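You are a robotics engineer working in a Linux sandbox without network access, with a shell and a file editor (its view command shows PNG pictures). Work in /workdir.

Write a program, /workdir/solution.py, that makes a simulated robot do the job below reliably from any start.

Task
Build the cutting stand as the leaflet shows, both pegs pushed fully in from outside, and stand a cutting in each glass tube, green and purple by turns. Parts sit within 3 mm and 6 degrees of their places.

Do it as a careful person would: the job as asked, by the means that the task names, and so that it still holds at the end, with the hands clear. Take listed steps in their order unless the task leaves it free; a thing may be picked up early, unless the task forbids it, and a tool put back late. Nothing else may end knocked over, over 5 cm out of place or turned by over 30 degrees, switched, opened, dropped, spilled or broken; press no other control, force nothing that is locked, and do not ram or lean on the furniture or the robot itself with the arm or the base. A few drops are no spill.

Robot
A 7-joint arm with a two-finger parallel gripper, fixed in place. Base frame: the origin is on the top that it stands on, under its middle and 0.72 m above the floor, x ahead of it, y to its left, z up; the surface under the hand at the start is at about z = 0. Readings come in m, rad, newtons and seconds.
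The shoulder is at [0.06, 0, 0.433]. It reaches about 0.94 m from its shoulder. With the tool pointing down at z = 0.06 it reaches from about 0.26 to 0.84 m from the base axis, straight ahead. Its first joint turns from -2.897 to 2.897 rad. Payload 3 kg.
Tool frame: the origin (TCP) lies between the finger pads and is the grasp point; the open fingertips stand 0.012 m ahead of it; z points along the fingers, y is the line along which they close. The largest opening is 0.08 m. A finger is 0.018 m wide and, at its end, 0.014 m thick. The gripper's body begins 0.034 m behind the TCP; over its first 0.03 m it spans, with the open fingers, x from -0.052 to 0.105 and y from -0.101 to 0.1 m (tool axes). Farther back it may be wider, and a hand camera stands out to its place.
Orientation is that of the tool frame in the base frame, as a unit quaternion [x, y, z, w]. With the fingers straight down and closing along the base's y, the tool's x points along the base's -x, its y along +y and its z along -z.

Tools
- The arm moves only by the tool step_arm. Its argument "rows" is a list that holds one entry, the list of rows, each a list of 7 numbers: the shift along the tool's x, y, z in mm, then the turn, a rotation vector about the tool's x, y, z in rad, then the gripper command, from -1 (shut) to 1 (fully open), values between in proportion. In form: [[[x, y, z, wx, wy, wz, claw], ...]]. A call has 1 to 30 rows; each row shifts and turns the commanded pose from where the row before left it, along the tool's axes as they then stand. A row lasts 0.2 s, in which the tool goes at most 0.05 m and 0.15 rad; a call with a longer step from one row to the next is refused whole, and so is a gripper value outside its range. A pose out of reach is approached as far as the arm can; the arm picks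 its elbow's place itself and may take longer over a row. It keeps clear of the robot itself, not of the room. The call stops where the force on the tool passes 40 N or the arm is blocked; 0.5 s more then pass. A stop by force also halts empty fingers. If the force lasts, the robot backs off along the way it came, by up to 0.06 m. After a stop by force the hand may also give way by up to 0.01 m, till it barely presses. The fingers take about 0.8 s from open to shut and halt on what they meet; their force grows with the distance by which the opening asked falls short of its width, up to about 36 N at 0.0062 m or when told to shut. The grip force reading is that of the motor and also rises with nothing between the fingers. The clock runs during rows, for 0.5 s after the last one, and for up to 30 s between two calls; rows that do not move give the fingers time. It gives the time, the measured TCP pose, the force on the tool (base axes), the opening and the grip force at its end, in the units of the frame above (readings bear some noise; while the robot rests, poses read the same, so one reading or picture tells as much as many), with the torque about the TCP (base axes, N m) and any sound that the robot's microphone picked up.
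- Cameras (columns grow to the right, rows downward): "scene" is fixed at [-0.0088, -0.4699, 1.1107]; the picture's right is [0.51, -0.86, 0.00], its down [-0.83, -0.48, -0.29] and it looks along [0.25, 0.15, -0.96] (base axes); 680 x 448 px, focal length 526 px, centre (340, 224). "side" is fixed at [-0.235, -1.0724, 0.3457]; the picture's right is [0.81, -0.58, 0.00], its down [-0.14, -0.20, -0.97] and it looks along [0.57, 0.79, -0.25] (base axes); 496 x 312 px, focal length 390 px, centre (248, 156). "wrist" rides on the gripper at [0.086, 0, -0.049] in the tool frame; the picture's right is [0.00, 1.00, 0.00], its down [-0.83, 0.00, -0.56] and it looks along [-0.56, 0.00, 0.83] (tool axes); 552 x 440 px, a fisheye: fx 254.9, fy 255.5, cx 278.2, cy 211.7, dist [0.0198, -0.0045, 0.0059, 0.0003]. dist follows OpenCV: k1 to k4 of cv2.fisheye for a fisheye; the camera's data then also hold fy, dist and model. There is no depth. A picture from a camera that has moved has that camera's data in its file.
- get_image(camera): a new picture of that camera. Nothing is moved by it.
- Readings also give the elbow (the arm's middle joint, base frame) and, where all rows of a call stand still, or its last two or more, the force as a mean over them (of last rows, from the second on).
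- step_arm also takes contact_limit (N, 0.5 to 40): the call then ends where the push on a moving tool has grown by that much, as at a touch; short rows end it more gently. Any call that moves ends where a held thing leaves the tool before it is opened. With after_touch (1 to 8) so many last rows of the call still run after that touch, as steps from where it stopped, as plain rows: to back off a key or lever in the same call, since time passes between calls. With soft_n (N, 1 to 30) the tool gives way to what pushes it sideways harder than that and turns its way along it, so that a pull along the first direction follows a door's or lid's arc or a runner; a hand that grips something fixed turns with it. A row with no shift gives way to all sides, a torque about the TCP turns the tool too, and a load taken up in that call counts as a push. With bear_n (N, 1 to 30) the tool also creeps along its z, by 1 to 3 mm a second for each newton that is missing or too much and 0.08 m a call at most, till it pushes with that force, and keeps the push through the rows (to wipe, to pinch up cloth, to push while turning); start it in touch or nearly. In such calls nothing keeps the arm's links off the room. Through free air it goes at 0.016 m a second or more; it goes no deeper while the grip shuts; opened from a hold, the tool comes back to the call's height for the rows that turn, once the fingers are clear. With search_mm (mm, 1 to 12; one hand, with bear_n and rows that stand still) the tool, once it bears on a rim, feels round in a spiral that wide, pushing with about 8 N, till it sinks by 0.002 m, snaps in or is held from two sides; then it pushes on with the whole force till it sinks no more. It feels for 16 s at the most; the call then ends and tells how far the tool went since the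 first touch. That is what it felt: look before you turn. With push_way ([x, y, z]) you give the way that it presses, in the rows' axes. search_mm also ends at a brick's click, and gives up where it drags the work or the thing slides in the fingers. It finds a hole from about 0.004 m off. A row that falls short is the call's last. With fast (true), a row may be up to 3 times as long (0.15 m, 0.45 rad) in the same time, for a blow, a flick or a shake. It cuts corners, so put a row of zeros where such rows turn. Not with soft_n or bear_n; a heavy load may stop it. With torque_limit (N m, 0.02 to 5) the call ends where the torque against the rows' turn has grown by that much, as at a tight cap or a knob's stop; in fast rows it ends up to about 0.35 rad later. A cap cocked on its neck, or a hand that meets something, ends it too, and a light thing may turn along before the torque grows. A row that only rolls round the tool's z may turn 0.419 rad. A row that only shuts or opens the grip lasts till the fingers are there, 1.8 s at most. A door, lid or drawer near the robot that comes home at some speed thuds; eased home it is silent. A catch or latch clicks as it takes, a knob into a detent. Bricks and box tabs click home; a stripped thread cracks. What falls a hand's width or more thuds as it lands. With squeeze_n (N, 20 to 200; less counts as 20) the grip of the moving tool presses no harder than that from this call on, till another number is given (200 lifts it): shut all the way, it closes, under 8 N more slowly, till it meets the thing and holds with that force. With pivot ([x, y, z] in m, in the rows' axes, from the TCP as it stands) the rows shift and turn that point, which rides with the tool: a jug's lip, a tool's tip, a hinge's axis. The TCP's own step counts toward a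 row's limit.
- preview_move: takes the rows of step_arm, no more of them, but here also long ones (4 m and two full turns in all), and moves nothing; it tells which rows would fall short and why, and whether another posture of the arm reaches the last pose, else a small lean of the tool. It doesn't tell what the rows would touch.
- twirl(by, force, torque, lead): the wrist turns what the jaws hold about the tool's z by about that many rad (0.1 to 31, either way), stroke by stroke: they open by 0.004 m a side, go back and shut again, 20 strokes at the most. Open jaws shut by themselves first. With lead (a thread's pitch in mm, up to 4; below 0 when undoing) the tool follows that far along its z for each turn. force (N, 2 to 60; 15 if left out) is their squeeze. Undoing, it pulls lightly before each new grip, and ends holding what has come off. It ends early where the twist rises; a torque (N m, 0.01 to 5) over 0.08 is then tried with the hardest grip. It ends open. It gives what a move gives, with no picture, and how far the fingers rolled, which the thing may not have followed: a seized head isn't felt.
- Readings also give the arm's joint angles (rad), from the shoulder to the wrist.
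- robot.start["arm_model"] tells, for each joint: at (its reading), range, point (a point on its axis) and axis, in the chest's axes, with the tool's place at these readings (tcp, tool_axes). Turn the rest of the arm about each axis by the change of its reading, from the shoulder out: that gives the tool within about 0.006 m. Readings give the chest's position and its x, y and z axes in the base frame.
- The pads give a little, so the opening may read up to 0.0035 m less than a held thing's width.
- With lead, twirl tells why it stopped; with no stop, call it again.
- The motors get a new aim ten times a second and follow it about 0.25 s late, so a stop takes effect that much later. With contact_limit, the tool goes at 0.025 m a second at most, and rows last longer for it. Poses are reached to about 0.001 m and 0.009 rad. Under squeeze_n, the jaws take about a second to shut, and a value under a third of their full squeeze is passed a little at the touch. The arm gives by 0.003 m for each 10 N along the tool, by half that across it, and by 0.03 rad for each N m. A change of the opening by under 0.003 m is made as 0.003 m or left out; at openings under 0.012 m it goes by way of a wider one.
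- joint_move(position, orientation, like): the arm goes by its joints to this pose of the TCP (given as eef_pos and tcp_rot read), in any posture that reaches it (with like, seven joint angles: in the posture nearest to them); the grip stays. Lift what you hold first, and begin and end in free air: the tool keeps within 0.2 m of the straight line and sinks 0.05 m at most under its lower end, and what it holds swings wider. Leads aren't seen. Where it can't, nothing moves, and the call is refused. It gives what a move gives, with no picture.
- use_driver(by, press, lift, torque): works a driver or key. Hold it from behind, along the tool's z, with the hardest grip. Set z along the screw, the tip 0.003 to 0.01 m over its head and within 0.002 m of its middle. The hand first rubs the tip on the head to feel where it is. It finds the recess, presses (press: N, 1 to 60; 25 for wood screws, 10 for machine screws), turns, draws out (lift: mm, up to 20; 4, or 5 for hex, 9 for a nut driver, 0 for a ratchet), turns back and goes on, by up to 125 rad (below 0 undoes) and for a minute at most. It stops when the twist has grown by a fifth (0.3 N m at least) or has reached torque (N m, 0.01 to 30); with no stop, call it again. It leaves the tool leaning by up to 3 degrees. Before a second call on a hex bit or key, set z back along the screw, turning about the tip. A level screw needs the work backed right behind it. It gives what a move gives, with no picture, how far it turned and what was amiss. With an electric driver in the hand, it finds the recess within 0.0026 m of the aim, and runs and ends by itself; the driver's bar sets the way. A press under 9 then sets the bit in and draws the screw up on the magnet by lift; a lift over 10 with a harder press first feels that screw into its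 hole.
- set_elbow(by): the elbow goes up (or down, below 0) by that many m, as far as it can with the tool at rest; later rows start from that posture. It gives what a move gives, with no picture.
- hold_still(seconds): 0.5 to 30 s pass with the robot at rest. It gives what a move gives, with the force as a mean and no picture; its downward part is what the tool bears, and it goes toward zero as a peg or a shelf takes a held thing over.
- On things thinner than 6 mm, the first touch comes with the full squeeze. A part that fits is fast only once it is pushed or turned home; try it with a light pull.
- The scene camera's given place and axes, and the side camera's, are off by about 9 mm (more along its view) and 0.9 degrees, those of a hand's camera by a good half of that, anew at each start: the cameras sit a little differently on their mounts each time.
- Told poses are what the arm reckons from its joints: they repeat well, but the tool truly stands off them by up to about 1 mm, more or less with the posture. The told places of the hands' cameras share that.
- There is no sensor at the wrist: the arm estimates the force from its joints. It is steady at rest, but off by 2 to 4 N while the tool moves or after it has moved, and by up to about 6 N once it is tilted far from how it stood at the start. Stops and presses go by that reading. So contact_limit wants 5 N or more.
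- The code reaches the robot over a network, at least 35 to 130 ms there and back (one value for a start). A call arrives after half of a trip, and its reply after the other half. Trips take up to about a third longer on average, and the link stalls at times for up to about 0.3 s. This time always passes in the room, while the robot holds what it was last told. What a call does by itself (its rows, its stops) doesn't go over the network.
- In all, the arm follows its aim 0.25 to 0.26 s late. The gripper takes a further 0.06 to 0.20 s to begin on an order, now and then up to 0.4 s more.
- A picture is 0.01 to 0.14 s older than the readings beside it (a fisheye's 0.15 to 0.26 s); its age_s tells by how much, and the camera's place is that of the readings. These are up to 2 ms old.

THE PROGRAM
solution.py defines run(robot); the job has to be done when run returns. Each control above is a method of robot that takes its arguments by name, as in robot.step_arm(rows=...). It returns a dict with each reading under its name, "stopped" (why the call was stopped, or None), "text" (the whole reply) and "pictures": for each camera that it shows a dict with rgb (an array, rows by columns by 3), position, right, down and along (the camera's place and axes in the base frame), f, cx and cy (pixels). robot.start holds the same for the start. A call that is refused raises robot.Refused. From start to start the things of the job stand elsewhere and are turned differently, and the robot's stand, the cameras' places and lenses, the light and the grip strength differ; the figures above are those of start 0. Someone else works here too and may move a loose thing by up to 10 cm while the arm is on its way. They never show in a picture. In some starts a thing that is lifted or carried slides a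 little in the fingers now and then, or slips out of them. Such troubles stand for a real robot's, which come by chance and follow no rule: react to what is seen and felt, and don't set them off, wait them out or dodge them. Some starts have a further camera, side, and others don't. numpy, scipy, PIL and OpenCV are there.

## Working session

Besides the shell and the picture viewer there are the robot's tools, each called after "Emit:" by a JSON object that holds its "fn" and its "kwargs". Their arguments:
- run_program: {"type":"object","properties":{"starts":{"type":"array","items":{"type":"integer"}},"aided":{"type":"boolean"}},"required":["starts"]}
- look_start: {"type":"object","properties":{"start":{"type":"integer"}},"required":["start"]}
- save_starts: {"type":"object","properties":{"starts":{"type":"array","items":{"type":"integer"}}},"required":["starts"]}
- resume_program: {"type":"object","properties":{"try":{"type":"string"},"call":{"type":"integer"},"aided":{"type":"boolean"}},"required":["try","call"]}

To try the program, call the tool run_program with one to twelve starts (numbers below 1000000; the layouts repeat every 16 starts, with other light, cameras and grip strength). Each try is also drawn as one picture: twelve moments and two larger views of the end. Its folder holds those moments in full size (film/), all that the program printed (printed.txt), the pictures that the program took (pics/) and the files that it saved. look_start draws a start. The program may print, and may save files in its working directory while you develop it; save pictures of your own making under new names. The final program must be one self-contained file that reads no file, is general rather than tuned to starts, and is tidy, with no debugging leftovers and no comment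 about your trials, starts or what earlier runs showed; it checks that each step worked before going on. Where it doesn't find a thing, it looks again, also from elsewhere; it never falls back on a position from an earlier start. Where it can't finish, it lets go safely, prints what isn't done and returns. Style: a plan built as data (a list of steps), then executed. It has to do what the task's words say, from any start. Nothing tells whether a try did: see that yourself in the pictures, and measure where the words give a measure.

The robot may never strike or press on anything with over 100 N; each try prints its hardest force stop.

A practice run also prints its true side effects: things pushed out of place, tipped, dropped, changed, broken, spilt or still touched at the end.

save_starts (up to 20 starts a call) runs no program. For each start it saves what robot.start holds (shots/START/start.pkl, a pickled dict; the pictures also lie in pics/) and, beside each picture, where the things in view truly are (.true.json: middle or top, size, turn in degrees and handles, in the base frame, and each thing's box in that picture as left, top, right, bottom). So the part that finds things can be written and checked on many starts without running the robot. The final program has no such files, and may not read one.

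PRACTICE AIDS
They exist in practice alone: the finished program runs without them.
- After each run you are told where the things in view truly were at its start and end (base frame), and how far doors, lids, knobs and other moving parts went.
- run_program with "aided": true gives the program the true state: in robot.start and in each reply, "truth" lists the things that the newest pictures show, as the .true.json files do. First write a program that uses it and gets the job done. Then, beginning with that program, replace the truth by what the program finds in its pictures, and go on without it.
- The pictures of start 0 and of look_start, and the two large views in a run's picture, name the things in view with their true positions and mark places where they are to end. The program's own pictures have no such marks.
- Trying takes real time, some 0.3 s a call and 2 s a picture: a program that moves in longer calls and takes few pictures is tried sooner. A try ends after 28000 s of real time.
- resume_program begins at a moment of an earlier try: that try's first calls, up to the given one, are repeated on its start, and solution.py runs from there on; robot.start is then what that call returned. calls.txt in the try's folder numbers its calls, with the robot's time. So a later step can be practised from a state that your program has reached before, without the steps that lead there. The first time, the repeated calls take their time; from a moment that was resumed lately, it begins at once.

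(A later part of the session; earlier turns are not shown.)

```bash
cd /workdir && cat src/75_work.py
```

```text
# ---------------------------------------------------------------- handling the parts

PLACED = spread([2, 2, 1.2], [0.25, 0.25, 1])           # the stand, as a close picture may show it
RESTING = spread([3, 3, 1], [0.7, 0.7, 4])              # a loose part, likewise
IN_HAND = spread([0.45, 0.3, 0.45], 0.35)               # a held part, in the tool's axes
PLAY = {"end": spread([0.4, 0.4, 0.2], [0.3, 0.6, 1]), "rail": spread([0.4, 0.4, 0.2], [0.5, 0.1, 0.15]),
        "peg": spread([2, 0.4, 0.4], [4, 2, 2]), "tube": spread([0.6, 0.6, 0.5], [0.5, 0.5, 1])}
# How things may have moved since the last look: a loose part, the stand, a part in the fingers.
NUDGES = mixes([steps(12, 2), steps(12, 2), 0], [0, 0, steps(8, 2)])
SHOVES = mixes([steps(20, 1), steps(5, 1), 0], [0, 0, steps(1.5, 0.5)])
SLIDES = mixes([steps(6, 1), 0, steps(6, 1)], [0, steps(12, 0.5), 0])
# Pushed along its length, the stand leans on its loose ends before it slides.
LEANS = np.concatenate([shove @ (np.eye(4) + np.multiply.outer(steps(0.08, 0.01), np.outer([1, 0, 0, 0], [0, 0, 1, 0])))
                        for shove in mixes([steps(12, 1), steps(2, 1), 0], [0, 0, steps(0.5, 0.5)])])
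# The opening (m) and the squeeze (N) that a grip asks for. A stem is held by its give, as a shut grip would crush it.
CLASPS = collections.defaultdict(lambda: (0.0, 200), tube=(0.0, 25), cutting=(0.0027, 200))


class Handler:
    """Takes parts, keeps track of them in the hand and lets them go."""

    def __init__(self, bench):
        self.bench, self.arm, self.base = bench, bench.arm, bench.base
        self.homes = {}         # where each part on the stand belongs, in the base's axes
        self.part = None        # the part in the hand ...
        self.grip = None        # ... the grip on it ...
        self.anchor = None      # ... and where it should be in the tool's axes
        self.view = None        # the last picture of the stand ...
        self.stand = None       # ... and its pose in it, with its lean
        self.way_out = []       # poses of the tool that lead back to free air
        self.missed = []        # things to be searched for
        self.close_ups = {}     # the last close pictures of the cutting that is to be taken next
        self.origins = {}       # where the things that may be slid aside stood at first
        self.put_off = set()    # the cuttings that have been left for later
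        self.snags = collections.Counter()      # how much oftener taking a part has failed than it was given more room

    def lose(self, body, why, stray=30):
        """Notes that a thing has to be searched for, and gives the trouble that this is."""
        if body is self.part:
            self.part = None
        else:
            self.bench.suspect(body, stray)
        self.homes.pop(body, None)
        self.bench.lose(body)
        self.missed.append(body)
        return Trouble(f"the {body.name} {why}")

    def holding(self):
        return self.arm.squeeze > 3 and abs(self.arm.width + 0.001 - self.grip.width) < 0.0035

    def check_hold(self):
        if self.part and not self.holding():
            raise self.lose(self.part, "slipped out of the fingers")

    def glide(self, corners, touch=12, speed=0.06):
        arrived = self.arm.glide(corners, speed, touch, rest=True)
        self.check_hold()
        return arrived

    def ease(self, corners, touch):
        """Glides, and takes the last bit slowly, as it ends close to something hard."""
        near = blend(corners[-1], corners[-2], min(0.005 / gap(*corners[-2:])[0], 1))
        return self.glide(corners[:-1] + [near], touch) and self.glide(corners[-1:], touch, 0.008)

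    def leave(self):
        """Takes the hand back to free air."""
        way, self.way_out = self.way_out, []
        for T in way:
            if not any(self.glide([T], touch) for touch in (10, 20)):
                raise Trouble("the hand is caught")

    # ------------------------------------------------------------ looking

    def recognise(self, part, views):
        """Measures where a loose part rests, and makes sure that the last of the views shows it there."""
        T, bodies, board = part.at(), self.bench.bodies, self.bench.board
        before = part.T, board.T
        if part.kind == "cutting":
            fit_cutting(part, views, bodies, spread([2, 2, 3], [1.5, 1.5, 10]))
            match = cutting_match(part, views[-1:], bodies)
        elif part.parent is board:      # its rack tells more of a glass tube's place than its own faint edges
            match, _ = track(board, self.bench.levelled(board), PLACED, NUDGES, views, bodies, [(part, part.T, PLAY["tube"])])
            part.T, board.T = inv(self.bench.levelled(board)) @ part.at(), self.bench.levelled(board)
        else:
            upright = inv(pose(T[:3, 3])) @ T
            match, _ = track(part, part.T, in_axes(T, RESTING), inv(upright) @ NUDGES @ upright, views, bodies)
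        note("recognise", part.name, match, show(inv(T) @ part.at()))  # dev
        if match.share < 0.5 or match.count < 4:
            part.T, board.T = before
            raise self.lose(part, "isn't where it was", 60)

    def examine(self, part):
        """Measures a loose part closely, from two sides."""
        views = []
        for _ in range(2):
            views.append(self.bench.look_at(self.bench.outline(part), 0.2, views, steep=0.4, stem=part.at()[:3, 2]))
        self.recognise(part, views)
        self.close_ups = {part: views}

    def measure_held(self, view):
        part, bodies, last = self.part, self.bench.bodies, self.part.T
        if part.kind == "cutting":
            pads = frame(self.grip.T[2, 3] * EZ, EZ, np.cross(self.anchor[1, :3], EZ))
            swivel = 1.5 if view.shows(carry(view.tool @ self.anchor, BARE[:1]), bodies)[0] else 0.1
            for wide in (spread([0.5, 0.4, 2.5], [0.7, swivel, 8]), spread([2, 0.4, 5], [1, 8, 16])):
                part.T = self.anchor
                match = fit_cutting(part, [view], bodies, wide, pads)
                if stem_shows(part, [view], bodies, 1):
                    break
            else:
                part.T = last
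        else:
            pieces = len(view.edges(part, bodies))
            if pieces < 8:
                return
            sags = pose(np.outer(np.arange(0, 26, 0.5) * MM, unit(self.arm.T[2, :3] * [-1, 0, -1])))
            for slides in {"peg": [SLIDES], "tube": [sags]}.get(part.kind, [sags, SLIDES]):
                match, slid = track(part, self.anchor, in_axes(part.T, IN_HAND), inv(part.T) @ slides @ part.T,
                                    [view], bodies, doubt=0.12 + 4 / pieces)
                if slid:
                    self.anchor = part.T
                if match.share > 0.7:
                    break
        note("    held", round(match.share, 2), match.count, show(part.T @ self.grip.T))  # dev

    def measure(self):
        """Looks, and measures the part in the hand and the stand with what is on it. Tells whether the stand showed."""
        view, bench, base = self.arm.look(), self.bench, self.base
        self.check_hold()
        if self.part:
            self.measure_held(view)
        jumps = LEANS if self.part and self.part.kind == "peg" else SHOVES
        riders = [(body, home, PLAY[body.kind]) for body, home in self.homes.items() if body.kind in PLAY]
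        before = {body: body.T for body in bench.group(base)}
        match, jumped = track(base, bench.levelled(base), PLACED, jumps, [view], bench.bodies, riders)
        upright = abs(base.T[2, 3] - BASE_TOP * MM) < 0.004 and np.abs(base.T[2, :2]).max() < 1.3 * DEG
        found = match.share > 0.55 and upright
        if not found:
            for body, T in before.items():
                body.T = T
        self.view, self.stand, (x, y, _, position) = view, base.T, base.T[:3].T
        base.T = frame(position, np.cross(x, y), x)
        note("    stand", round(match.share, 2), match.count, jumped, show(base.T), "lean", round(x @ self.stand[:3, 2] / DEG, 1))  # dev
        return found or match.count < 15

    def find_stand(self):
        """Makes sure that the stand is where it's thought to be, if need be by a look from elsewhere."""
        if not self.measure():
            last, q = self.base.T, self.arm.q
            trouble = self.lose(self.base, "has moved", 100)
            self.tidy_up()
            if self.base not in self.bench.bodies or gap(last, self.base.T)[0] > 0.005 or gap(last, self.base.T)[1] > 2 * DEG:
                raise trouble
            self.bench.go(q)
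            self.measure()

    # ------------------------------------------------------------ taking and letting go

    def come(self, q, opening):
        """Takes the empty hand to a posture, and sets its opening."""
        if opening < self.arm.opening:
            self.arm.jaws(opening)
        self.bench.go(q)
        if opening > self.arm.opening:
            self.arm.jaws(opening)

    def fetch(self, take):
        """Takes a part, unless a last look shows it too far from where the take was planned."""
        arm, part, grip = self.arm, take.part, take.grip
        planned = part.at() @ grip.T
        self.bench.tried.append(planned)
        if part.kind == "cutting":      # counted from shut, the jaws' steps lead to a stem's clasp without an overshoot
            arm.jaws(0.0, 200)
        self.come(take.q, grip.opening)
        views = self.close_ups.pop(part, []) + [arm.look()]
        self.recognise(part, views)
        tool = part.at() @ grip.T
        if part.kind in ("tube", "cutting"):
            tool = moved(planned, carry(part.at(), grip.T[2, 3] * EZ) - carry(planned @ inv(grip.T), grip.T[2, 3] * EZ))
        distance, angle = gap(planned, tool)
        if distance > 0.005 or angle > 6 * DEG:
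            self.close_ups = {part: views} if part.kind == "cutting" else {}
            self.bench.tried.pop()
            return
        self.way_out = shifted(tool, take.approach[::-1])
        self.snags[part] += 1
        self.ease(shifted(tool, take.approach + [0 * EZ]), 10)
        if gap(arm.T, tool)[0] > 0.003:
            raise self.lose(part, "couldn't be reached")
        arm.jaws(*CLASPS[part.kind])
        self.grip = grip
        note("width", arm.width, "squeeze", arm.squeeze, "off", show(inv(tool) @ arm.T))  # dev
        if not self.holding():
            arm.jaws(grip.opening)
            raise self.lose(part, "wasn't caught")
        self.anchor = pinched(part.kind, inv(arm.T) @ part.at(), grip)
        self.part, part.parent, part.T = part, arm.hand, self.anchor
        self.way_out = shifted(arm.aim, take.lift)
        self.leave()
        self.bench.tried.pop()
        self.snags[part] = 0

    def drag(self, body, slide):
        """Slides a large thing over the table."""
        arm, bench, self.grip = self.arm, self.bench, slide.grip
        self.come(slide.q, slide.grip.opening)
        match, _ = track(body, bench.levelled(body), PLACED, NUDGES, [arm.look()], bench.bodies)
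        note("drag", body.name, match, show(body.T), show(slide.goal))  # dev
        if match.share < 0.55:
            raise self.lose(body, "has moved", 100)
        tool = bench.levelled(body) @ slide.grip.T
        self.way_out = [moved(tool, 0.06 * EZ)]
        self.glide(self.way_out + [tool], 6)
        arm.jaws(*CLASPS[body.kind])
        note("width", arm.width, "squeeze", arm.squeeze, "off", show(inv(tool) @ arm.T))  # dev
        if self.holding():
            start = arm.T
            self.glide([slide.goal @ inv(bench.levelled(body)) @ arm.aim], 28)
            body.T = arm.T @ inv(start) @ body.T
        arm.jaws(slide.grip.opening)
        self.way_out = [moved(arm.aim, 0.06 * EZ)]
        self.lose(body, "was slid aside")

    def origin(self, body):
        return self.origins.setdefault(body, self.bench.levelled(body))

    def sweep(self, move):
        """Pushes a cutting aside with the fingertips; if they land on its stem, they roll it along."""
        arm, (above, down, across, up) = self.arm, move.tools
        self.bench.tried.append(down)
        self.come(move.q, 0.0)
        self.way_out = [above]
        self.glide([above, down @ spot(0, 0, 1.5 * move.rolls)], 7)
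        stroke = (across - down)[:3, 3]
        note("sweep", move.rolls, show(inv(down) @ arm.T), arm.force)  # dev
        if move.rolls:
            arm.wipe(stroke)
        else:
            self.glide([moved(arm.aim, stroke)], 8)
        note("swept", show(inv(across) @ arm.T), arm.force)  # dev
        arm.look()  # dev
        self.way_out = [moved(arm.aim, (up - across)[:3, 3])]

    def would_free(self, cutting, move, T, seat):
        """Whether a cutting could be taken if a move left it in this pose."""
        board = self.bench.board
        kept = cutting.parent, cutting.T, board.T
        cutting.parent, cutting.T, board.T = None, T, move.goal if isinstance(move, Slide) else board.T
        take, _ = self.choose([cutting], seat)
        cutting.parent, cutting.T, board.T = kept
        return take is not None

    def plan_loosening(self, cutting, seat):
        """The best move to give a cutting more room, its pose after that, and whether it can be taken then."""
        options = list(itertools.islice(Loosener(self.bench, cutting).moves(self.origin(self.bench.board)), 8))
        if not options:
            raise Trouble(f"no way to take the {cutting.name}")
        for move, worth, T in options:
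            if worth > -MM and self.would_free(cutting, move, T, seat):
                return move, T, True
        return options[0][0], options[0][2], False

    def loosen(self, cutting, seat):
        """Gives a cutting that the hand can't get at more room. If that looks hard, the other cuttings go first."""
        board, (move, T, frees) = self.bench.board, self.plan_loosening(cutting, seat)
        note("loosen", type(move).__name__, frees, show(inv(board.T) @ T))  # dev
        others = [part for part in self.bench.parts if part.kind == "cutting" and part.name != cutting.name and part not in self.homes]
        if others and not frees and cutting not in self.put_off:
            self.put_off.add(cutting)
            raise Trouble(f"the {cutting.name} is hard to get at")
        self.snags[cutting] = max(self.snags[cutting] - 1, -1)
        if isinstance(move, Slide):
            self.drag(board, move)
        else:
            self.sweep(move)
        cutting.parent, cutting.T, self.close_ups = None, T, {}
        self.lose(cutting, "was moved aside", 40)

    def plan_put(self, seat):
        """How to put the held part at a seat; None if it can't be done with this grip."""
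        return Planner(self.bench, self.part).best_put([self.grip._replace(T=inv(self.part.T))], seat)[1]

    def release(self, retreat, parent=None):
        part, self.part = self.part, None
        part.ride(parent)
        self.arm.jaws(self.grip.opening)
        self.way_out = shifted(self.arm.aim, retreat)

    def sink(self, bottom):
        """Lowers the held tube to a height, and feels for the hole wherever it bears on a rim."""
        def short():
            return self.part.at()[2, 3] - bottom

        self.glide([moved(self.arm.aim, -(short() + 0.003) * EZ)], 7)
        before = np.inf
        while 0.002 < short() < before - 0.004:
            before = short()
            note("  short", before / MM)  # dev
            self.arm.feel(-EZ)
            self.check_hold()
        note("  short", short() / MM)  # dev
        if short() > 0.024:     # by less, it is past the last rim and may only have slid down in the fingers
            raise Trouble("the tube doesn't go in")

    def plan_parking(self, seat):
        """How to put the held part down; if it can be, such that a new grip then leads to the seat."""
        part, puts = self.part, []
        while len(puts) < 8 and (put := self.plan_put(Planner(self.bench, part).parking([put.goal for put in puts]))):
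            if seat is None or self.best_take(Body(part.name, part.shape, put.goal, kind=part.kind), seat, "seat"):
                return put
            puts.append(put)
        if not puts:
            raise Trouble(f"no place to put the {part.name} down")
        return puts[0]

    def park(self, seat=None):
        """Puts the held part down on the table, on its way to a seat."""
        part, put = self.part, self.plan_parking(seat)
        self.bench.go(put.q)
        self.check_hold()
        self.measure_held(self.arm.look())
        tool = put.goal @ inv(part.T)
        self.way_out = shifted(tool, put.way)
        if part.kind == "tube":
            self.glide(self.way_out, 7)
            self.sink(put.goal[2, 3])
        else:
            self.ease(self.way_out + [tool], 7)
        self.release(put.retreat)
        self.leave()
        self.lose(part, "was put down")

    def let_go(self):
        """Puts down what is still in the hand, if need be straight below, and takes the hand clear."""
        with contextlib.suppress(*self.arm.mishaps):
            self.leave()
            if self.part:
                self.park()
        if self.part:
            above = self.arm.aim
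            self.arm.glide([moved(above, -above[2, 3] * EZ)], touch=7)
            self.release([])
            self.arm.glide([above], touch=12)

    def tidy_up(self):
        """Takes the hand to free air, and finds what has been lost."""
        self.check_hold()
        self.leave()
        while self.missed:
            self.bench.search(self.missed.pop(0))

    def best_take(self, part, seat, purpose):
        """The best take of a part that leads to the seat, to a parking place, or to one by any grip that will hold."""
        planner = Planner(self.bench, part, grazing=purpose == "rescue" and part.kind == "cutting")
        if part.kind != "cutting":
            options = skewed_grips(part) if purpose == "rescue" else grips(part.kind)
        elif purpose == "rescue":
            options = scant_grips(part, planner.room, (0.8 + self.snags[part]) * MM)
        else:
            options = stem_grips(part)
        return options and planner.best_take(options, seat if purpose == "seat" else planner.parking())

    def choose(self, parts, seat):
        """The best take of one of these parts, if any, and whether it leads to the seat or only to a better place."""
        for purpose in ("seat", "parking", "rescue"):
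            takes = [take for part in parts if (take := self.best_take(part, seat, purpose))]
            if takes:
                return min(takes, key=lambda take: take.cost), purpose == "seat"
        return None, False

    def bring(self, name, seat):
        """Gets a part of this name into the hand, and gives the way to put it at the seat."""
        bench = self.bench
        for _ in range(14):
            self.tidy_up()
            if self.part:
                put = self.plan_put(seat) if self.part.name == name else None
                if put:
                    return put
                self.park(seat if self.part.name == name else None)
                continue
            loose = [part for part in bench.parts if part.name == name and part not in self.homes]
            known = [part for part in loose if part in bench.bodies]
            if not known and not bench.search(loose[0]):
                raise Trouble(f"the {name} is nowhere to be seen")
            known = known or loose[:1]
            take, direct = self.choose(known, seat)
            part = take.part if take else known[0]
            note("take", name, direct, take and (round(take.cost, 1), show(take.grip.T)))  # dev
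            if part.kind == "cutting" and part not in self.close_ups:
                self.examine(part)
            elif take:
                self.fetch(take)
                if self.part and not direct:
                    self.park(seat)
            elif part.kind == "cutting":
                self.loosen(part, seat)
            else:
                raise Trouble(f"no way to take the {name}")
        raise Trouble(f"the {name} can't be brought to its place")
```

```bash
cd /workdir && cat src/90_run.py src/40_arm.py && sed -n 1,100p src/00_head.py
```

```text
# ---------------------------------------------------------------- the plan

# A step: what it's called, its action, the part, the part's place in the base's axes, the way there as shifts in mm,
# and the gates on that way.
Step = collections.namedtuple("Step", "text action part place way gates", defaults=[None] * 4)


def slot(mouth, play):
    """The gate of a rail's slot."""
    return Gate(mouth, 3.5, 5.5, 3.6, play, min(play), 20)


LOCK_RAIL = [Step("peg fully in its end", Builder.install, "peg", spot(side * 123.9, 0, PEG_HEIGHT, 90 + 90 * side),
                  [(side * 34, 0, 35), (side * 34, 0, 0)],
                  [Gate(24, 4, 12, 3.5, (0.9, 0.9), 1.5, 7), Gate(14, 3, 16, 4, (0.9, 0.9), 0.9, 5)])
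             for side in (-1, 1)]
STAND_CUTTINGS = [Step(f"{colour} cutting in tube {tube + 1}", Builder.install, f"{colour} cutting",
                       spot(-HOLES[tube], 0, 4 - CUP_DEPTH), [(0, 0, 135)], [Gate(TUBE_LENGTH - 4, 12, 20, 10, (4, 4), 5, 6)])
                  for tube, colour in enumerate(("green", "purple", "green", "purple", "green"))]

# The stages in their order; within a stage, a step that fails is tried again after the others.
PLAN = [
    [Step("survey of the table", Builder.survey)],
    [Step("room round the base", Builder.make_room, "base", [(-170, 0), (0, 0), (170, 0)])],
    [Step("end in the base", Builder.install, "end", spot(x, 0, 0), [(0, 0, 50)],
          [Gate(TENON, 3.5, 6, 4.5, (0.9, 0.9), 1.5, 5, feel=True)]) for x in (END_AT, -END_AT)],
    [Step("room round the tray", Builder.make_room, "tray", [(-112, -92), (-67, -92), (-40, 0), (40, 0), (-40, 87), (40, 87)])],
    [Step("lower rail on the ends", Builder.install, "lower rail", spot(0, 0, LOW_SEAT + 5), [(0, 0, 105)],
          [slot(END_TOP - LOW_SEAT, (0.55, 3)), slot(TOP_SEAT - LOW_SEAT, (2, 0.45))])],
    [Step("top rail on the ends", Builder.install, "top rail", spot(0, 0, TOP_SEAT + 5), [(0, 0, 63)],
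          [slot(END_TOP - TOP_SEAT, (0.55, 1.5))])],
    LOCK_RAIL,
    [Step(f"tube {tube + 1} in the stand", Builder.install, "tube", spot(-x, 0, -CUP_DEPTH), [(0, 0, 135)], [])
     for tube, x in enumerate(HOLES)],
    STAND_CUTTINGS,
    [Step("board back in its place", Builder.put_back)],
    LOCK_RAIL + STAND_CUTTINGS,
]
TRIES = 5


def work_through(stage, builder):
    """Carries out the steps of a stage; gives those that failed for good."""
    queue, failed = collections.deque((step, 1) for step in stage), []
    while queue:
        step, tries = queue.popleft()
        checkpoint(builder, step)  # dev
        try:
            step.action(builder, step)
        except builder.arm.mishaps as trouble:
            isinstance(trouble, Trouble) or print(_tb.format_exc())  # dev
            print(f"{step.text}: {trouble}")
            if tries < TRIES:
                queue.append((step, tries + 1))
            else:
                failed.append(step)
    return failed


def run(robot):
    builder = Builder(Bench(Arm(robot)))
    for index, stage in enumerate(PLAN):
        failed = work_through(stage, builder)
        if failed:
            builder.let_go()
            undone = failed + [step for later in PLAN[index + 1:-1] for step in later]
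            print("Not done: " + "; ".join(step.text for step in undone))
            break
    else:
        print("The stand is built, with a cutting in each tube.")


# ---------------------------------------------------------------- driving the arm

WIDEST = 0.08
ROW_TIME = 0.2


class Arm:
    """The robot's controls, in terms of poses in the base frame."""

    def __init__(self, robot):
        self.robot = robot
        self.mishaps = (Trouble, robot.Refused, ValueError, LookupError)       # what may end a step early
        self.hand = Body("hand", None)
        self.mounts = collections.defaultdict(Mount)
        self._note(robot.start)
        self.aim = self.T       # the commanded pose, from which the next rows go on
        self.opening = min(self.width, WIDEST)
        self.first = {name: self._view(name, picture) for name, picture in robot.start["pictures"].items()}
        self.at_rest = True

    @property
    def T(self):
        return self.hand.T

    def _note(self, reply):
        self.hand.T = pose(reply["eef_pos"])
        self.hand.T[:3, :3] = Rotation.from_quat(reply["tcp_rot"]).as_matrix()
        self.q, self.stopped = np.array(reply["joint angles"], float), reply.get("stopped")
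        self.width, self.squeeze = reply["width"], reply["grasp_force"]
        self.force = np.array(reply["force"], float)  # dev
        self.hand.shape = hand_shape(round(self.width, 3))
        self.at_rest = False

    def _view(self, camera, picture):
        return View(picture, self.mounts[camera], self.T, round(self.width, 3))

    def _send(self, moves, **options):
        claw = float(np.clip(2 * self.opening / WIDEST - 1, -1, 1))
        rows = [[float(v) for v in move * [1e3, 1e3, 1e3, 1, 1, 1]] + [claw] for move in moves]
        self._note(self.robot.step_arm(rows=[rows], **options))

    def _arrived(self, aim):
        """Notes the commanded pose, unless the tool has stayed far from it."""
        distance, angle = gap(self.T, aim)
        near = distance < 0.005 and angle < 0.04
        self.aim = aim if near else self.T
        return near

    def glide(self, corners, speed=0.06, touch=None, rest=False, **options):
        """Goes straight from pose to pose; touch (N) ends it at a contact. Tells whether it got there."""
        way = [self.aim] + list(corners)
        poses = line_up(way, speed * ROW_TIME, 0.06)
        moves = [twist(move) for move in inv(poses[:-1]) @ poses[1:]] + [np.zeros(6)] * (2 if rest else 0)
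        if touch:
            options["contact_limit"] = touch
        for some in np.array_split(np.array(moves), -(-len(moves) // 30)):
            self._send(some, **options)
            if self.stopped:
                poses = line_up(way, 0.0003, 0.003)
                self._arrived(poses[np.argmin(((poses - self.T)[:, :3] ** 2 @ [0.01, 0.01, 0.01, 1]).sum(1))])
                return False
        self.at_rest = rest
        return self._arrived(way[-1])

    def land(self, T, tip, axis, tolerances):
        """Goes to T, and comes at it anew along an axis till a tip is as near to its place as the tolerances ask.

        tip is in the tool's axes; each tolerance is a direction, divided by the miss that is allowed along it.
        """
        way = [T]
        for _ in range(8):
            self.aim = blend(self.aim, self.T, 0.4)
            if not self.glide(way, touch=10, rest=True):
                return False
            note("      land", (carry(self.T, tip) - carry(T, tip)) @ tolerances.T)  # dev
            if np.linalg.norm(tolerances @ (carry(self.T, tip) - carry(T, tip))) < 1:
                break
            way = [moved(T, 0.002 * axis), T]
        return True

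    def feel(self, way):
        """Presses the held thing along a way and feels round for a hole, till it sinks no more."""
        self._send(np.zeros((2, 6)), bear_n=8, search_mm=4, push_way=(way @ self.T[:3, :3]).tolist())
        self.aim = self.T

    def wipe(self, stroke):
        """Goes along a stroke with the fingertips bearing lightly on what is under them."""
        count = int(np.linalg.norm(stroke) / 0.003) + 1
        move = np.append(stroke @ self.T[:3, :3] / count, np.zeros(3))
        self._send([0 * move] * 4 + [move] * count, bear_n=5)
        self.aim = self.T

    def jaws(self, opening, squeeze=None):
        self.opening = min(opening, WIDEST)
        self._send(np.zeros((3, 6)), **({"squeeze_n": squeeze} if squeeze else {}))
        self.at_rest = True

    def swing(self, q):
        """Goes by its joints to this posture, in halves if the robot won't do it at once. Tells whether it got there."""
        T = forward(q)[0]
        try:
            self._note(self.robot.joint_move(position=T[:3, 3].tolist(), like=q.tolist(),
                                             orientation=Rotation.from_matrix(T[:3, :3]).as_quat().tolist()))
        except self.robot.Refused:
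            return np.abs(q - self.q).max() > 0.6 and self.swing((self.q + q) / 2) and self.swing(q)
        self._arrived(T)
        return not self.stopped

    def look(self, camera="wrist"):
        if not self.at_rest:
            self._send(np.zeros((1, 6)))
            self.at_rest = True
        view = self._view(camera, self.robot.get_image(camera=camera)["pictures"][camera])
        self.hand.T = view.tool
        return view
"""Builds the cutting stand, fills it with glass tubes and stands a cutting in each tube."""
import collections
import contextlib
import copy
import functools
import heapq
import itertools

import cv2
import numpy as np
from scipy.optimize import least_squares
from scipy.spatial.transform import Rotation

MM = 1e-3
DEG = np.pi / 180
EX, EY, EZ = np.eye(3)


class Trouble(Exception):
    """A step didn't work out; it may be tried again."""


# ---------------------------------------------------------------- poses (4 x 4, metres)

def unit(v):
    v = np.asarray(v, float)
    return v / np.maximum(np.linalg.norm(v, axis=-1, keepdims=True), 1e-12)


def pose(position=(0, 0, 0), turn=(0, 0, 0)):
    """The pose with this position and this rotation vector; both may be stacks."""
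    position, turn = np.broadcast_arrays(np.asarray(position, float), np.asarray(turn, float))
    T = np.zeros(position.shape[:-1] + (4, 4))
    T[..., :3, :3] = Rotation.from_rotvec(turn.reshape(-1, 3).copy()).as_matrix().reshape(turn.shape + (3,))
    T[..., :3, 3] = position
    T[..., 3, 3] = 1
    return T


def turned(yaw):
    return pose(turn=np.multiply.outer(yaw, EZ))


def spot(x, y, z, yaw=0.0):
    """A pose from mm and degrees."""
    return pose(np.array([x, y, z]) * MM, yaw * DEG * EZ)


def frame(position, z, x):
    """The pose whose z axis is z and whose x axis is as near to x as can be."""
    z = unit(z)
    x = unit(x - z * np.dot(x, z))
    T = np.eye(4)
    T[:3] = np.column_stack([x, np.cross(z, x), z, position])
    return T


def inv(T):
    return np.linalg.inv(T)


def moved(T, shift):
    """The pose T, shifted in the base's axes."""
    T = T.copy()
    T[..., :3, 3] += shift
    return T


def carry(T, points):
    return np.asarray(points) @ T[:3, :3].T + T[:3, 3]


def twist(T):
    """Shift and rotation vector of a pose, as six numbers."""
    return np.concatenate([T[:3, 3], Rotation.from_matrix(T[:3, :3]).as_rotvec()])


def gap(A, B):
    """Distance and angle between two poses."""
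    d = twist(inv(A) @ B)
    return np.linalg.norm(d[:3]), np.linalg.norm(d[3:])


def blend(A, B, share):
    d = twist(inv(A) @ B)
    return A @ pose(np.multiply.outer(share, d[:3]), np.multiply.outer(share, d[3:]))


def heading(angle):
    return np.array([np.cos(angle), np.sin(angle), 0.0])


def yaw_of(T):
    return np.arctan2(T[1, 0], T[0, 0])


def steps(reach, step):
    """Offsets from -reach to reach, the small ones first."""
    count = int(round(reach / step))
    return np.array(sorted(np.arange(-count, count + 1) * step, key=abs))
```

```bash
cd /workdir && grep -n "" runs/070_start30028/log.txt | awk -F: '{print}' | sed -n '1,2000p' | grep -n "^[0-9]*:.*" | head -0; awk '/^ *17[5-9] |^#?17[5-9]/{f=1} f{print} /^ *22[0-9] /{exit}' runs/070_start30028/log.txt | cut -c1-200 | head -150; head -20 runs/070_start30028/log.txt | cut -c1-200; cat ov.py
```

```text
[0] === step survey of the table t 0 cpu 1
[27] === step room round the base t 57.5 cpu 37
[32] drag base Match(share=0.909758251082773, count=192) [327.6  377.7   22.37  -0.27   0.1   76.14] [344.96 367.47  22.     0.     0.    70.11]
[34] width 0.0126 squeeze 28.0 off [ 0.06  0.21 -0.4   0.    0.   -0.2 ]
[43] search base True [343.83 368.13  22.     0.     0.    70.32]
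[43] === step end in the base t 102.1 cpu 39
[43] take end True (np.float64(0.6), array([  0.,   0.,  86., 180.,  30.,  90.]))
[46] recognise end Match(share=0.9607801041565835, count=64) [ 0.02 -0.05  0.04 -0.23  0.17 -0.59]
[49] width 0.012 squeeze 27.4 off [-0.6  -0.04 -0.06  0.07 -0.25  0.08]
[54]     held 0.81 57 [0.26 0.09 0.29 0.03 0.36 0.04]
[54]     stand 0.92 137 False [343.79 367.86  21.9   -0.29   0.05  70.37] lean -0.0
[55]   gate 18.0 tip 0 [0. 0. 0.]
[56]       land [0.71 0.7 ]
[57]     held 0.88 56 [0.18 0.09 0.3  0.03 0.35 0.04]
[57]     stand 0.92 127 False [343.78 367.84  22.07  -0.29   0.08  70.34] lean -0.0
[57]   before [0.29 0.29 0.06]
[59]     held 0.95 53 [0.06 0.07 0.34 0.03 0.38 0.02]
[59]     stand 0.92 123 False [343.88 367.55  22.19  -0.26   0.1   70.36] lean -0.0
[59]   inside [ 0.24  0.52 -6.11]
[61]     held 0.91 53 [0.09 0.09 0.31 0.03 0.32 0.03]
from dev import *
run=sys.argv[1]; ims=[]; zoom=2; crop=None; cols=2; raw=False
for a in sys.argv[2:]:
    if a[0]=='z': zoom=int(a[1:]); continue
    if a[0]=='c': crop=list(map(int,a[1:].split(','))); continue
    if a[0]=='k': cols=int(a[1:]); continue
    if a=='raw': raw=not raw; continue
    if a[0]=='@': run=a[1:]; continue
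    v,B=state_at(run,int(a))
    sh=[b for b in B if b.kind in('base','end','rail','peg','tube','cutting','board','tray')]
    im=np.ascontiguousarray(draw(v,[] if raw else sh,[b for b in B if b not in sh],zoom,gain=min(2.5,110/np.median(v.rgb)),crop=crop))
    cv2.putText(im,a,(8,25),0,.8,(255,255,0),2); ims.append(im)
save(tile(ims,cols),'ov')
```

```bash
cd /workdir && awk -F'[][]' '$2>=168 && $2<=222' runs/070_start30028/log.txt | cut -c1-170; ./py ov.py 070_start30028 186 192 194 198 z2 k2
```

```text
[172] recognise peg Match(share=0.7964006216098458, count=26) [-0.57 -0.38  0.11  0.    0.    0.78]
[175] width 0.0132 squeeze 28.3 off [-0.05 -0.46  0.18  0.11 -0.01  0.04]
[181]     held 0.72 38 [ 0.24  0.01  0.   -0.06 -0.02  0.17]
[181]     stand 0.9 97 False [343.26 366.98  22.05   0.05   0.01  70.35] lean 0.0
[182]   gate 24.0 tip 0 [0. 0. 0.]
[183]       land [-0.33 -0.74]
[184]     held 0.75 18 [ 0.15 -0.02  0.01 -0.02  0.    0.05]
[184]     stand 0.74 98 False [343.36 366.85  22.16  -0.02   0.05  70.34] lean 0.0
[184]   before [-0.15 -0.05 -0.57]
[186]     held 0.42 18 [ 0.19 -0.02 -0.02 -0.    0.02  0.  ]
[186]     stand 0.71 106 True [342.59 366.2   22.58   0.18   0.02  70.31] lean 4.0
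[186]   inside [ 6.49 -0.13 -0.51]
[186]   gate 14.0 tip 0 [0. 0. 0.]
[187]       land [ 0.54 -1.37]
[188]       land [ 0.4 -1. ]
[189]       land [-0.59 -0.6 ]
[190]     held 0.91 10 [ 0.19  0.   -0.01  0.    0.02  0.01]
[190]     stand 0.79 100 False [343.11 366.85  22.57   0.01   0.06  70.36] lean 0.0
[190]   before [-1.38 -0.26 -0.33]
[192]     held 0.33 27 [ 0.35  0.02 -0.02 -0.   -0.05  0.01]
[192]     stand 0.72 107 True [346.33 376.57  22.82   0.02  -0.01  70.25] lean 4.0
[192]   inside [-1.05 -0.32 -0.57]
[192]   gate 14.0 tip 0 [0. 0. 0.]
[193]       land [-0.16  0.26]
[194]     held 0.94 10 [ 0.18 -0.04  0.01 -0.01  0.02  0.02]
[194]     stand 0.73 103 True [346.41 376.46  22.69   0.01   0.23  70.2 ] lean -1.1
[194]   before [ 1.78 -0.06 -0.24]
[196]     held 0.44 27 [ 0.28  0.09 -0.12 -0.01  0.    0.06]
[196]     stand 0.67 113 True [349.87 385.33  22.86  -0.08   0.32  70.21] lean 2.9
[196]   inside [ 1.86 -0.28 -0.53]
[196]   gate 14.0 tip 0 [ 0.   -0.4   0.36]
[197]       land [0.35 0.41]
[198]     held 0.69 10 [ 0.15 -0.07  0.01  0.01  0.02  0.01]
[198]     stand 0.68 104 True [349.64 385.69  23.46   0.02   0.54  70.21] lean -2.9
[198]   before [ 4.32  0.21 -0.98]
[199]       land [0.18 0.41]
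[200]     held 0.78 10 [ 0.15 -0.06  0.01  0.    0.02  0.  ]
[200]     stand 0.7 113 True [349.85 386.07  24.06   0.11   0.57  70.23] lean -3.4
[200]   before [ 4.71  0.32 -0.5 ]
[202]     held 0.45 27 [ 0.37  0.11 -0.18 -0.02 -0.07  0.07]
[202]     stand 0.74 109 True [352.94 395.64  23.87   0.12   0.45  70.17] lean 1.7
[202]   inside [ 2.72 -0.28  0.26]
[202]   gate 14.0 tip 0 [ 0.    0.07 -0.76]
[203]       land [-0.13  1.57]
[204]       land [-0.87 -0.4 ]
[205]     held 0.68 10 [ 0.05 -0.08 -0.18  0.    0.01  0.  ]
[205]     stand 0.68 104 True [352.9  394.85  23.29  -0.02   0.53  70.15] lean -2.9
[205]   before [ 4.34 -0.2   0.22]
[207]     held 0.41 27 [ 0.36  0.1  -0.19 -0.02 -0.06  0.07]
[207]     stand 0.69 112 True [356.59 404.45  23.31  -0.09   0.41  70.1 ] lean 2.9
[207]   inside [ 1.97 -0.33 -0.2 ]
[207]   gate 14.0 tip 0 [0.   0.57 0.74]
[208]       land [0.33 1.18]
[209]       land [ 0.91 -0.88]
[210]       land [ 0.06 -0.17]
[211]     held 0.6 10 [ 0.04 -0.07 -0.2   0.01  0.01  0.  ]
[211]     stand 0.66 107 True [356.22 404.91  23.93   0.     0.52  70.  ] lean -3.4
[211]   before [ 4.31 -0.41 -0.91]
[212]       land [-0.44  0.72]
[213]     held 0.58 10 [ 0.04 -0.06 -0.2   0.01  0.01  0.  ]
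[213]     stand 0.69 105 True [356.29 405.8   24.74   0.06   0.55  69.98] lean -2.9
[213]   before [ 4.19 -0.45 -0.54]
[215]     held 0.48 27 [ 0.19  0.1   0.06 -0.02  0.04  0.08]
[215]     stand 0.74 108 True [359.09 413.89  24.53   0.06   0.55  69.98] lean 2.3
[215]   inside [ 3.74 -0.18 -0.04]
[215] === step peg fully in its end t 355.5 cpu 59
  [218] STOP the held thing left the tool; the commanded pose is now the measured one F=[0.2, -0.3, -0.2]
[218] === step peg fully in its end t 366.2 cpu 59
[218] === step peg fully in its end t 366.2 cpu 59
```

View /workdir/v/ov.png

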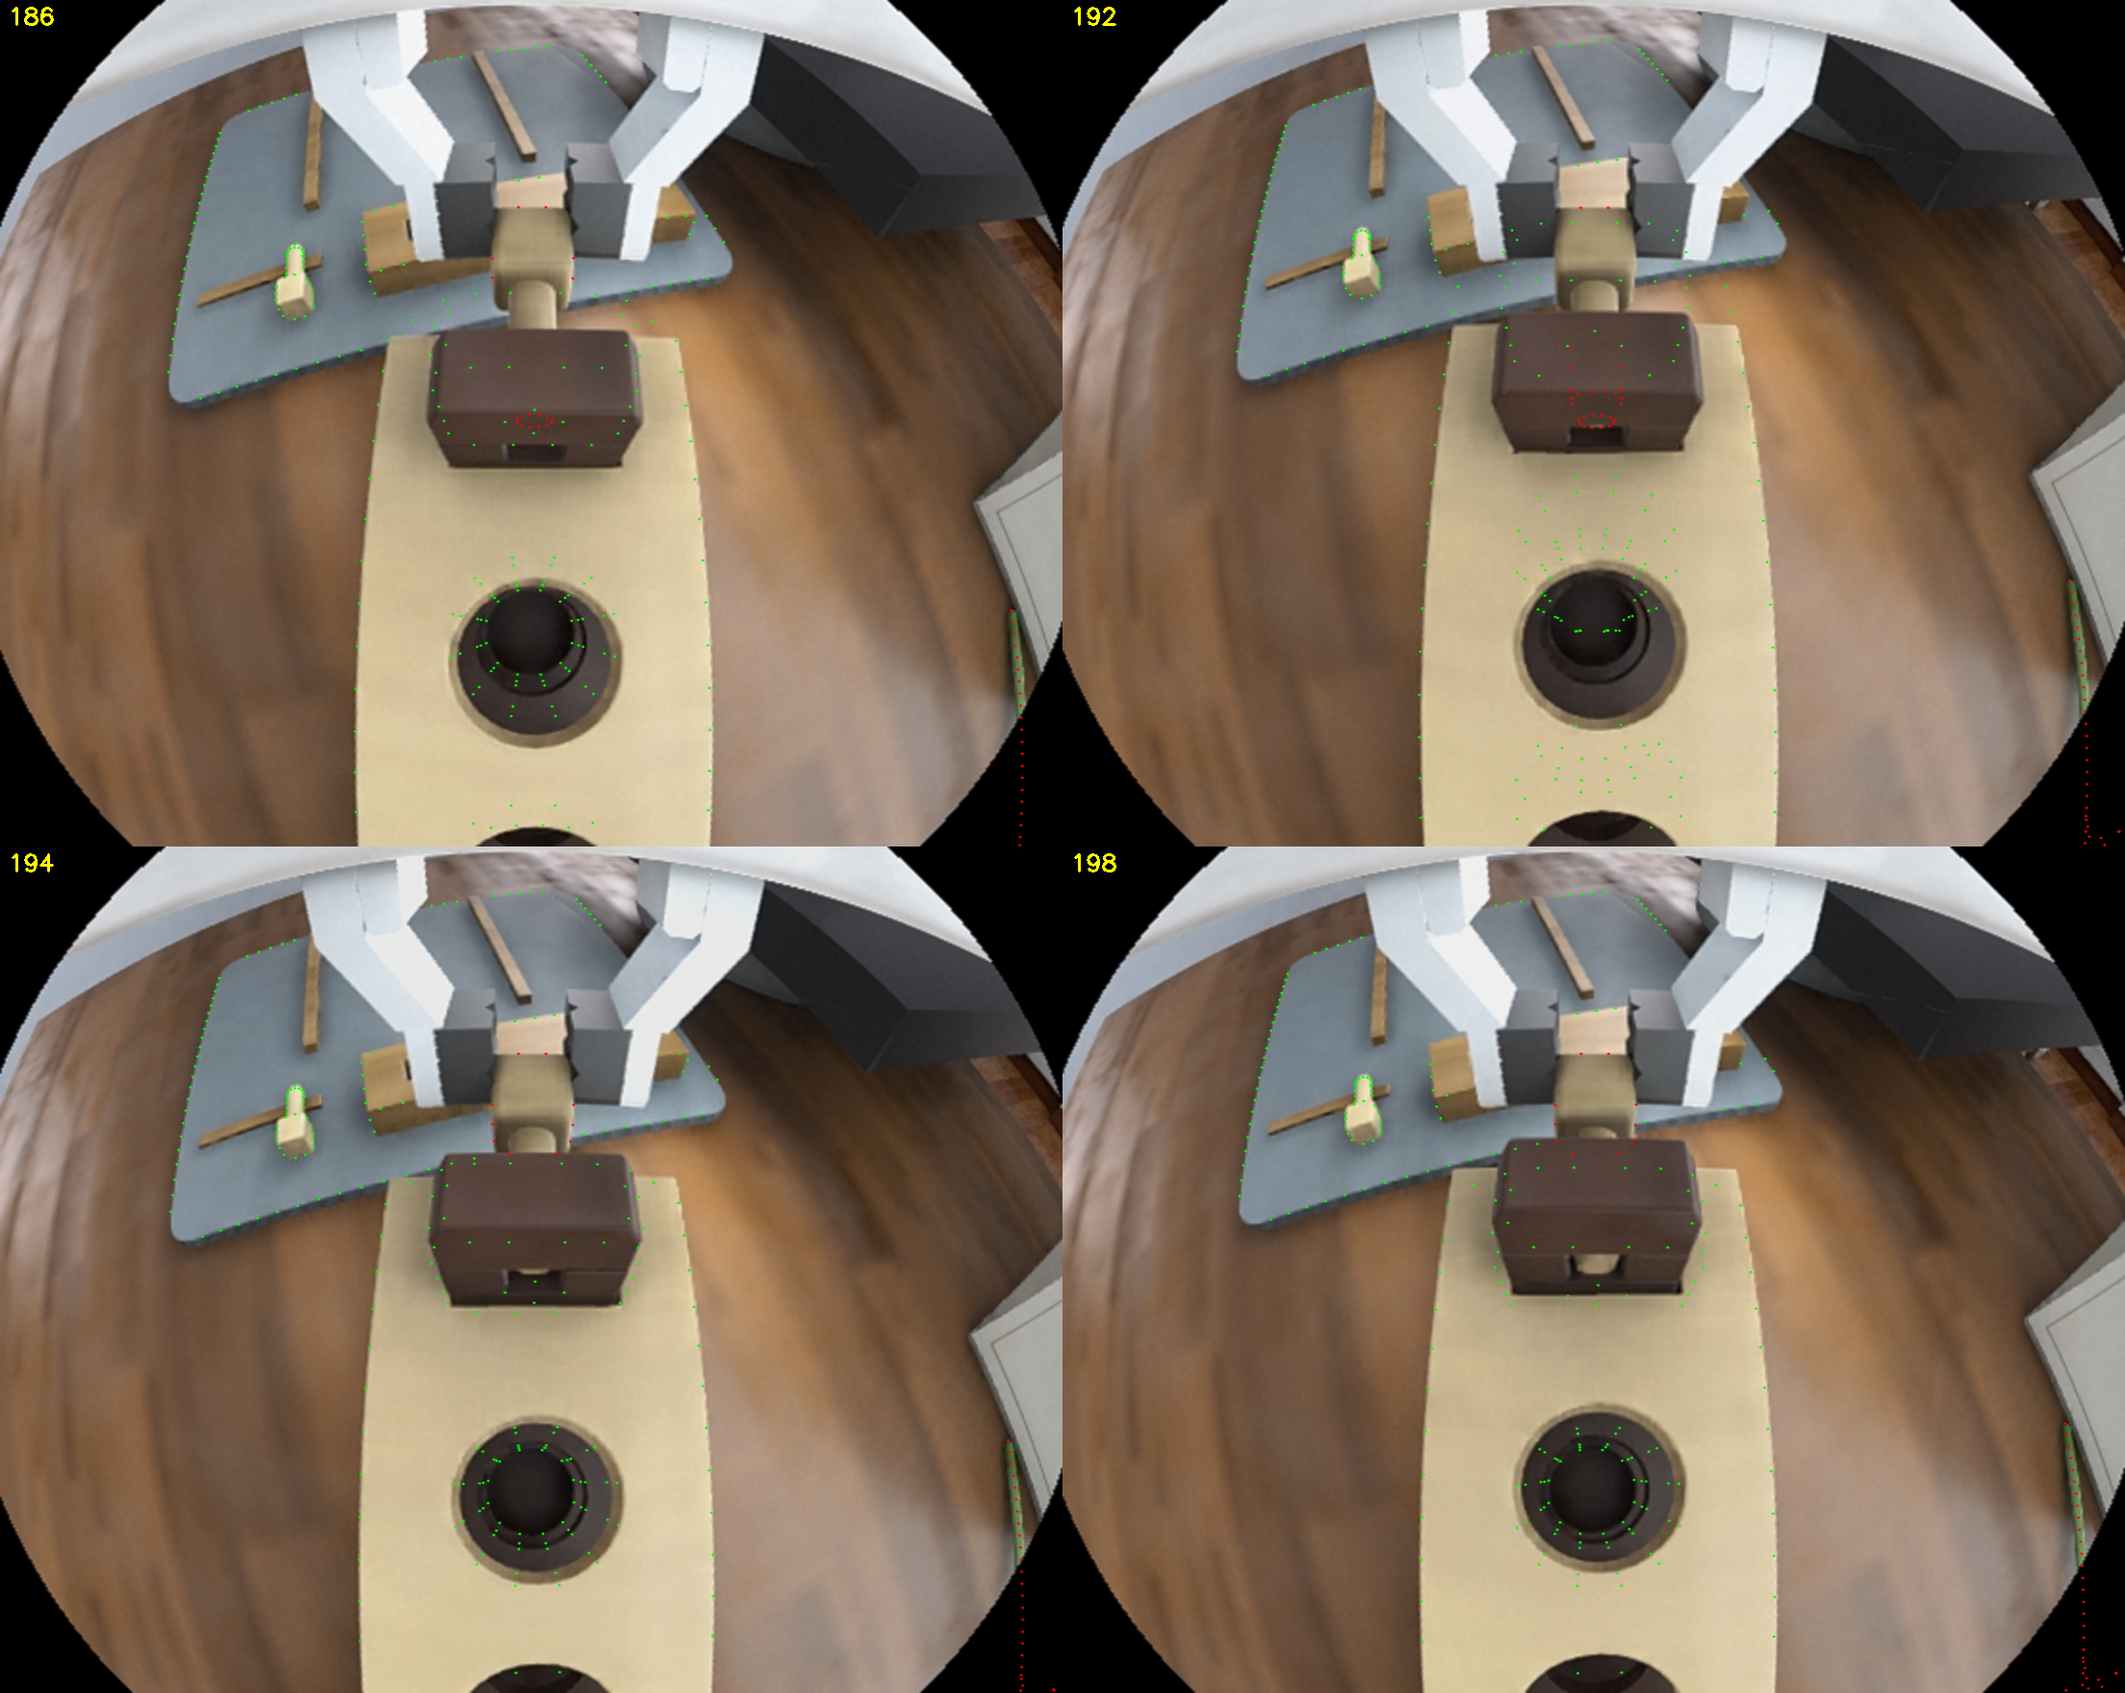

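```bash
cd /workdir && ./py ov.py 070_start30028 raw 184 186 190 192 194 196 198 202 205 207 213 215 z4 k4 c200,70,350,260; grep -n "PEG_HEIGHT\|END_THICK\|END_AT\|TOP_SEAT =\|^TENON" src/10_shapes.py | head -20; grep -n "def peg_shape" -A12 src/10_shapes.py; grep -n "def end_shape" -A16 src/10_shapes.py; for r in runs/0{68,69,70}_start*; do echo -n "$r: "; grep -A12 "gate 14.0\|gate 24.0" $r/log.txt | grep "gate 14.0\|gate 24.0\|inside" | awk '{if ($2=="gate") printf " g%d", $3; else {gsub(/\[|\]/," "); printf "(%s)", $3}}'; echo; done
```

```text
143:END_AT = 118.0
145:TENON, LOW_SEAT, TOP_SEAT, END_TOP, PEG_HEIGHT = 18.0, 24.0, 66.0, 101.0, 84.3
155:    for x in (-END_AT, END_AT):
166:    for x in (-END_AT, END_AT):
189:    return s.bore([0, 0, PEG_HEIGHT], [half, 4.5, 4.4], 0, False)
192:def peg_shape():
193-    """Origin where the shaft leaves the head, x along the shaft."""
194-    s = Shape(4.0).cushion([-8, 0, 0], [8, 7, 7], 2).rod([1, 0, 0], [20.5, 0, 0], 4.1)
195-    s.ring([20.5, 0, 0], 4.1, 1, 0, axis=0).ring([24, 0, 0], 2.8, 0.3, 1, axis=0)
196-    return s.solid([0, -2.8, -2.8], [23.7, 2.8, 2.8])
197-
198-
199-def tube_shape():
200-    """Origin in the middle of the bottom, z up."""
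201-    s = Shape(opaque=False).rod([0, 0, 10], [0, 0, TUBE_LENGTH - 5], TUBE_RADIUS).foot(TUBE_RADIUS, 10)
202-    s.ring([0, 0, TUBE_LENGTH], 13.5, 1, 1).ring([0, 0, TUBE_LENGTH], 12, -1, 1)
203-    return s.solid([-TUBE_RADIUS, -TUBE_RADIUS, 0], [TUBE_RADIUS, TUBE_RADIUS, TUBE_LENGTH])
204-
173:def end_shape():
174-    """Origin between the shoulders that rest on the base, x through the thickness, z up."""
175-    s, half = Shape(5.0), 5.9
176-    profile = [(0, -TENON), (15, -TENON), (15, 0), (26, 0), (26, LOW_SEAT), (20, LOW_SEAT), (20, TOP_SEAT),
177-               (14, TOP_SEAT), (14, END_TOP - 2.5), (11.6, END_TOP), (0, END_TOP)]
178-    for side in (-1, 1):
179-        corners = np.array([(0, side * y, z) for y, z in profile])
180-        normals = side * np.cross(unit(np.diff(corners, axis=0)), EX)
181-        for a, b, normal in zip(corners, corners[1:], normals):
182-            for face in (-1, 1):
183-                s.line(a + half * face * EX, b + half * face * EX, normal + face * EX)
184-        for corner, before, after in zip(corners[1:], normals, normals[1:]):
185-            s.line(corner - half * EX, corner + half * EX, before + after)
186-    for width, low, high in ((15, -TENON, 0), (26, 0, LOW_SEAT), (20, LOW_SEAT, TOP_SEAT),
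187-                             (11.6, END_TOP - 2.5, END_TOP), (14, TOP_SEAT, END_TOP - 2.5)):
188-        s.solid([-half, -width, low], [half, width, high])
189-    return s.bore([0, 0, PEG_HEIGHT], [half, 4.5, 4.4], 0, False)
runs/068_start30000:  g24(5.93) g14(1.82) g14 g24(-8.15) g14(-3.55) g14(-6.55)
runs/068_start30001:  g24(4.9) g14(7.6)
runs/068_start30002: 
runs/068_start30003:  g24(5.78) g14(-0.62) g14 g14 g24(-6.6) g14(-3.79) g14(-5.7)
runs/068_start30004:  g24(-6.39) g14(-9.39)
runs/068_start30005:  g24(-6.38) g14(0.36) g14(0.17) g14
runs/068_start30006: 
runs/068_start30007:  g24(-6.49) g14(-3.) g14(-3.26) g14(-16.15)
runs/068_start30008:  g24(6.65) g14(8.36) g24(-6.55) g14(-8.18)
runs/068_start30009:  g24(-6.74) g14(0.12) g14(-1.34) g14(-3.37) g14(-6.42)
runs/068_start30010:  g24(-6.4) g14(0.78) g14(-2.36) g14
runs/068_start30011:  g24(5.79) g14(-0.76) g14(1.18) g14 g14(4.72) g24(-6.91) g14(0.77) g14(-1.8) g14 g14(-2.48) g14(-14.13)
runs/069_start30012: 
runs/069_start30013:  g24(6.98) g14(2.35) g14 g24(-12.04) g14(-4.55)
runs/069_start30014:  g24(6.21) g14(11.07) g24(-5.8) g14(3.07) g14(2.02) g14(-2.17) g14(-4.01)
runs/069_start30015:  g24(6.57) g14(9.01)
runs/069_start30016:  g24(7.1) g14(1.06) g14(2.93) g14(4.64) g24(-6.39) g14(-4.5)
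runs/069_start30017: 
runs/069_start30018:  g24(-5.89) g14(-9.65)
runs/069_start30019:  g24(5.77) g14(7.23) g24(-9.95) g14(-3.12) g14(-5.8)
runs/069_start30020:  g24(7.47) g14(-0.53) g14(0.53) g14(2.9) g14(2.61) g14(10.46) g24(-5.85) g14(-0.79) g14(-1.71) g14 g14(-2.86) g14(-14.67)
runs/069_start30021:  g24(6.49) g14(9.96) g24(-6.71) g14(-8.92)
runs/069_start30022:  g24(-6.72) g14(-4.79)
runs/069_start30023:  g24(-7.17) g14(-4.7)
runs/070_start30012:  g24(6.4) g14(6.45)
runs/070_start30021: 
runs/070_start30024: 
runs/070_start30025:  g24(6.68) g14(11.14)
runs/070_start30026:  g24(6.28) g14(6.37) g24(-7.46) g14(-4.42)
runs/070_start30027:  g24(2.64) g24(5.08) g14(11.61) g24(-7.41) g14(-1.66) g14(-3.5) g14
runs/070_start30028:  g24(6.49) g14(-1.05) g14(1.86) g14(2.72) g14(1.97) g14 g24(11.22) g14(16.22)
runs/070_start30029:  g24(-7.02) g14(-1.51) g14(-3.89) g14(-4.78)
runs/070_start30030:  g24(6.08) g14(3.28) g14(5.79) g24(-6.74) g14(-0.06) g14(-3.75) g14
runs/070_start30031:  g24(6.85) g14(15.66) g24(-5.68) g14(-9.42)
runs/070_start30032:  g24(6.) g14(0.81) g14(1.88) g14(2.82) g14(3.24) g14(15.49)
runs/070_start30033:  g24(5.99) g14(0.7) g14(2.03) g14 g24(-6.68) g14(0.28) g14(-3.82) g14(-5.39)
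```

View /workdir/v/ov.png

```text
read_image /workdir/v/ov.png failed: ret.returncode=1, ret.stderr=b'convert: the picture is 4416x2640 pixels; each side may be at most 4096\n'
```

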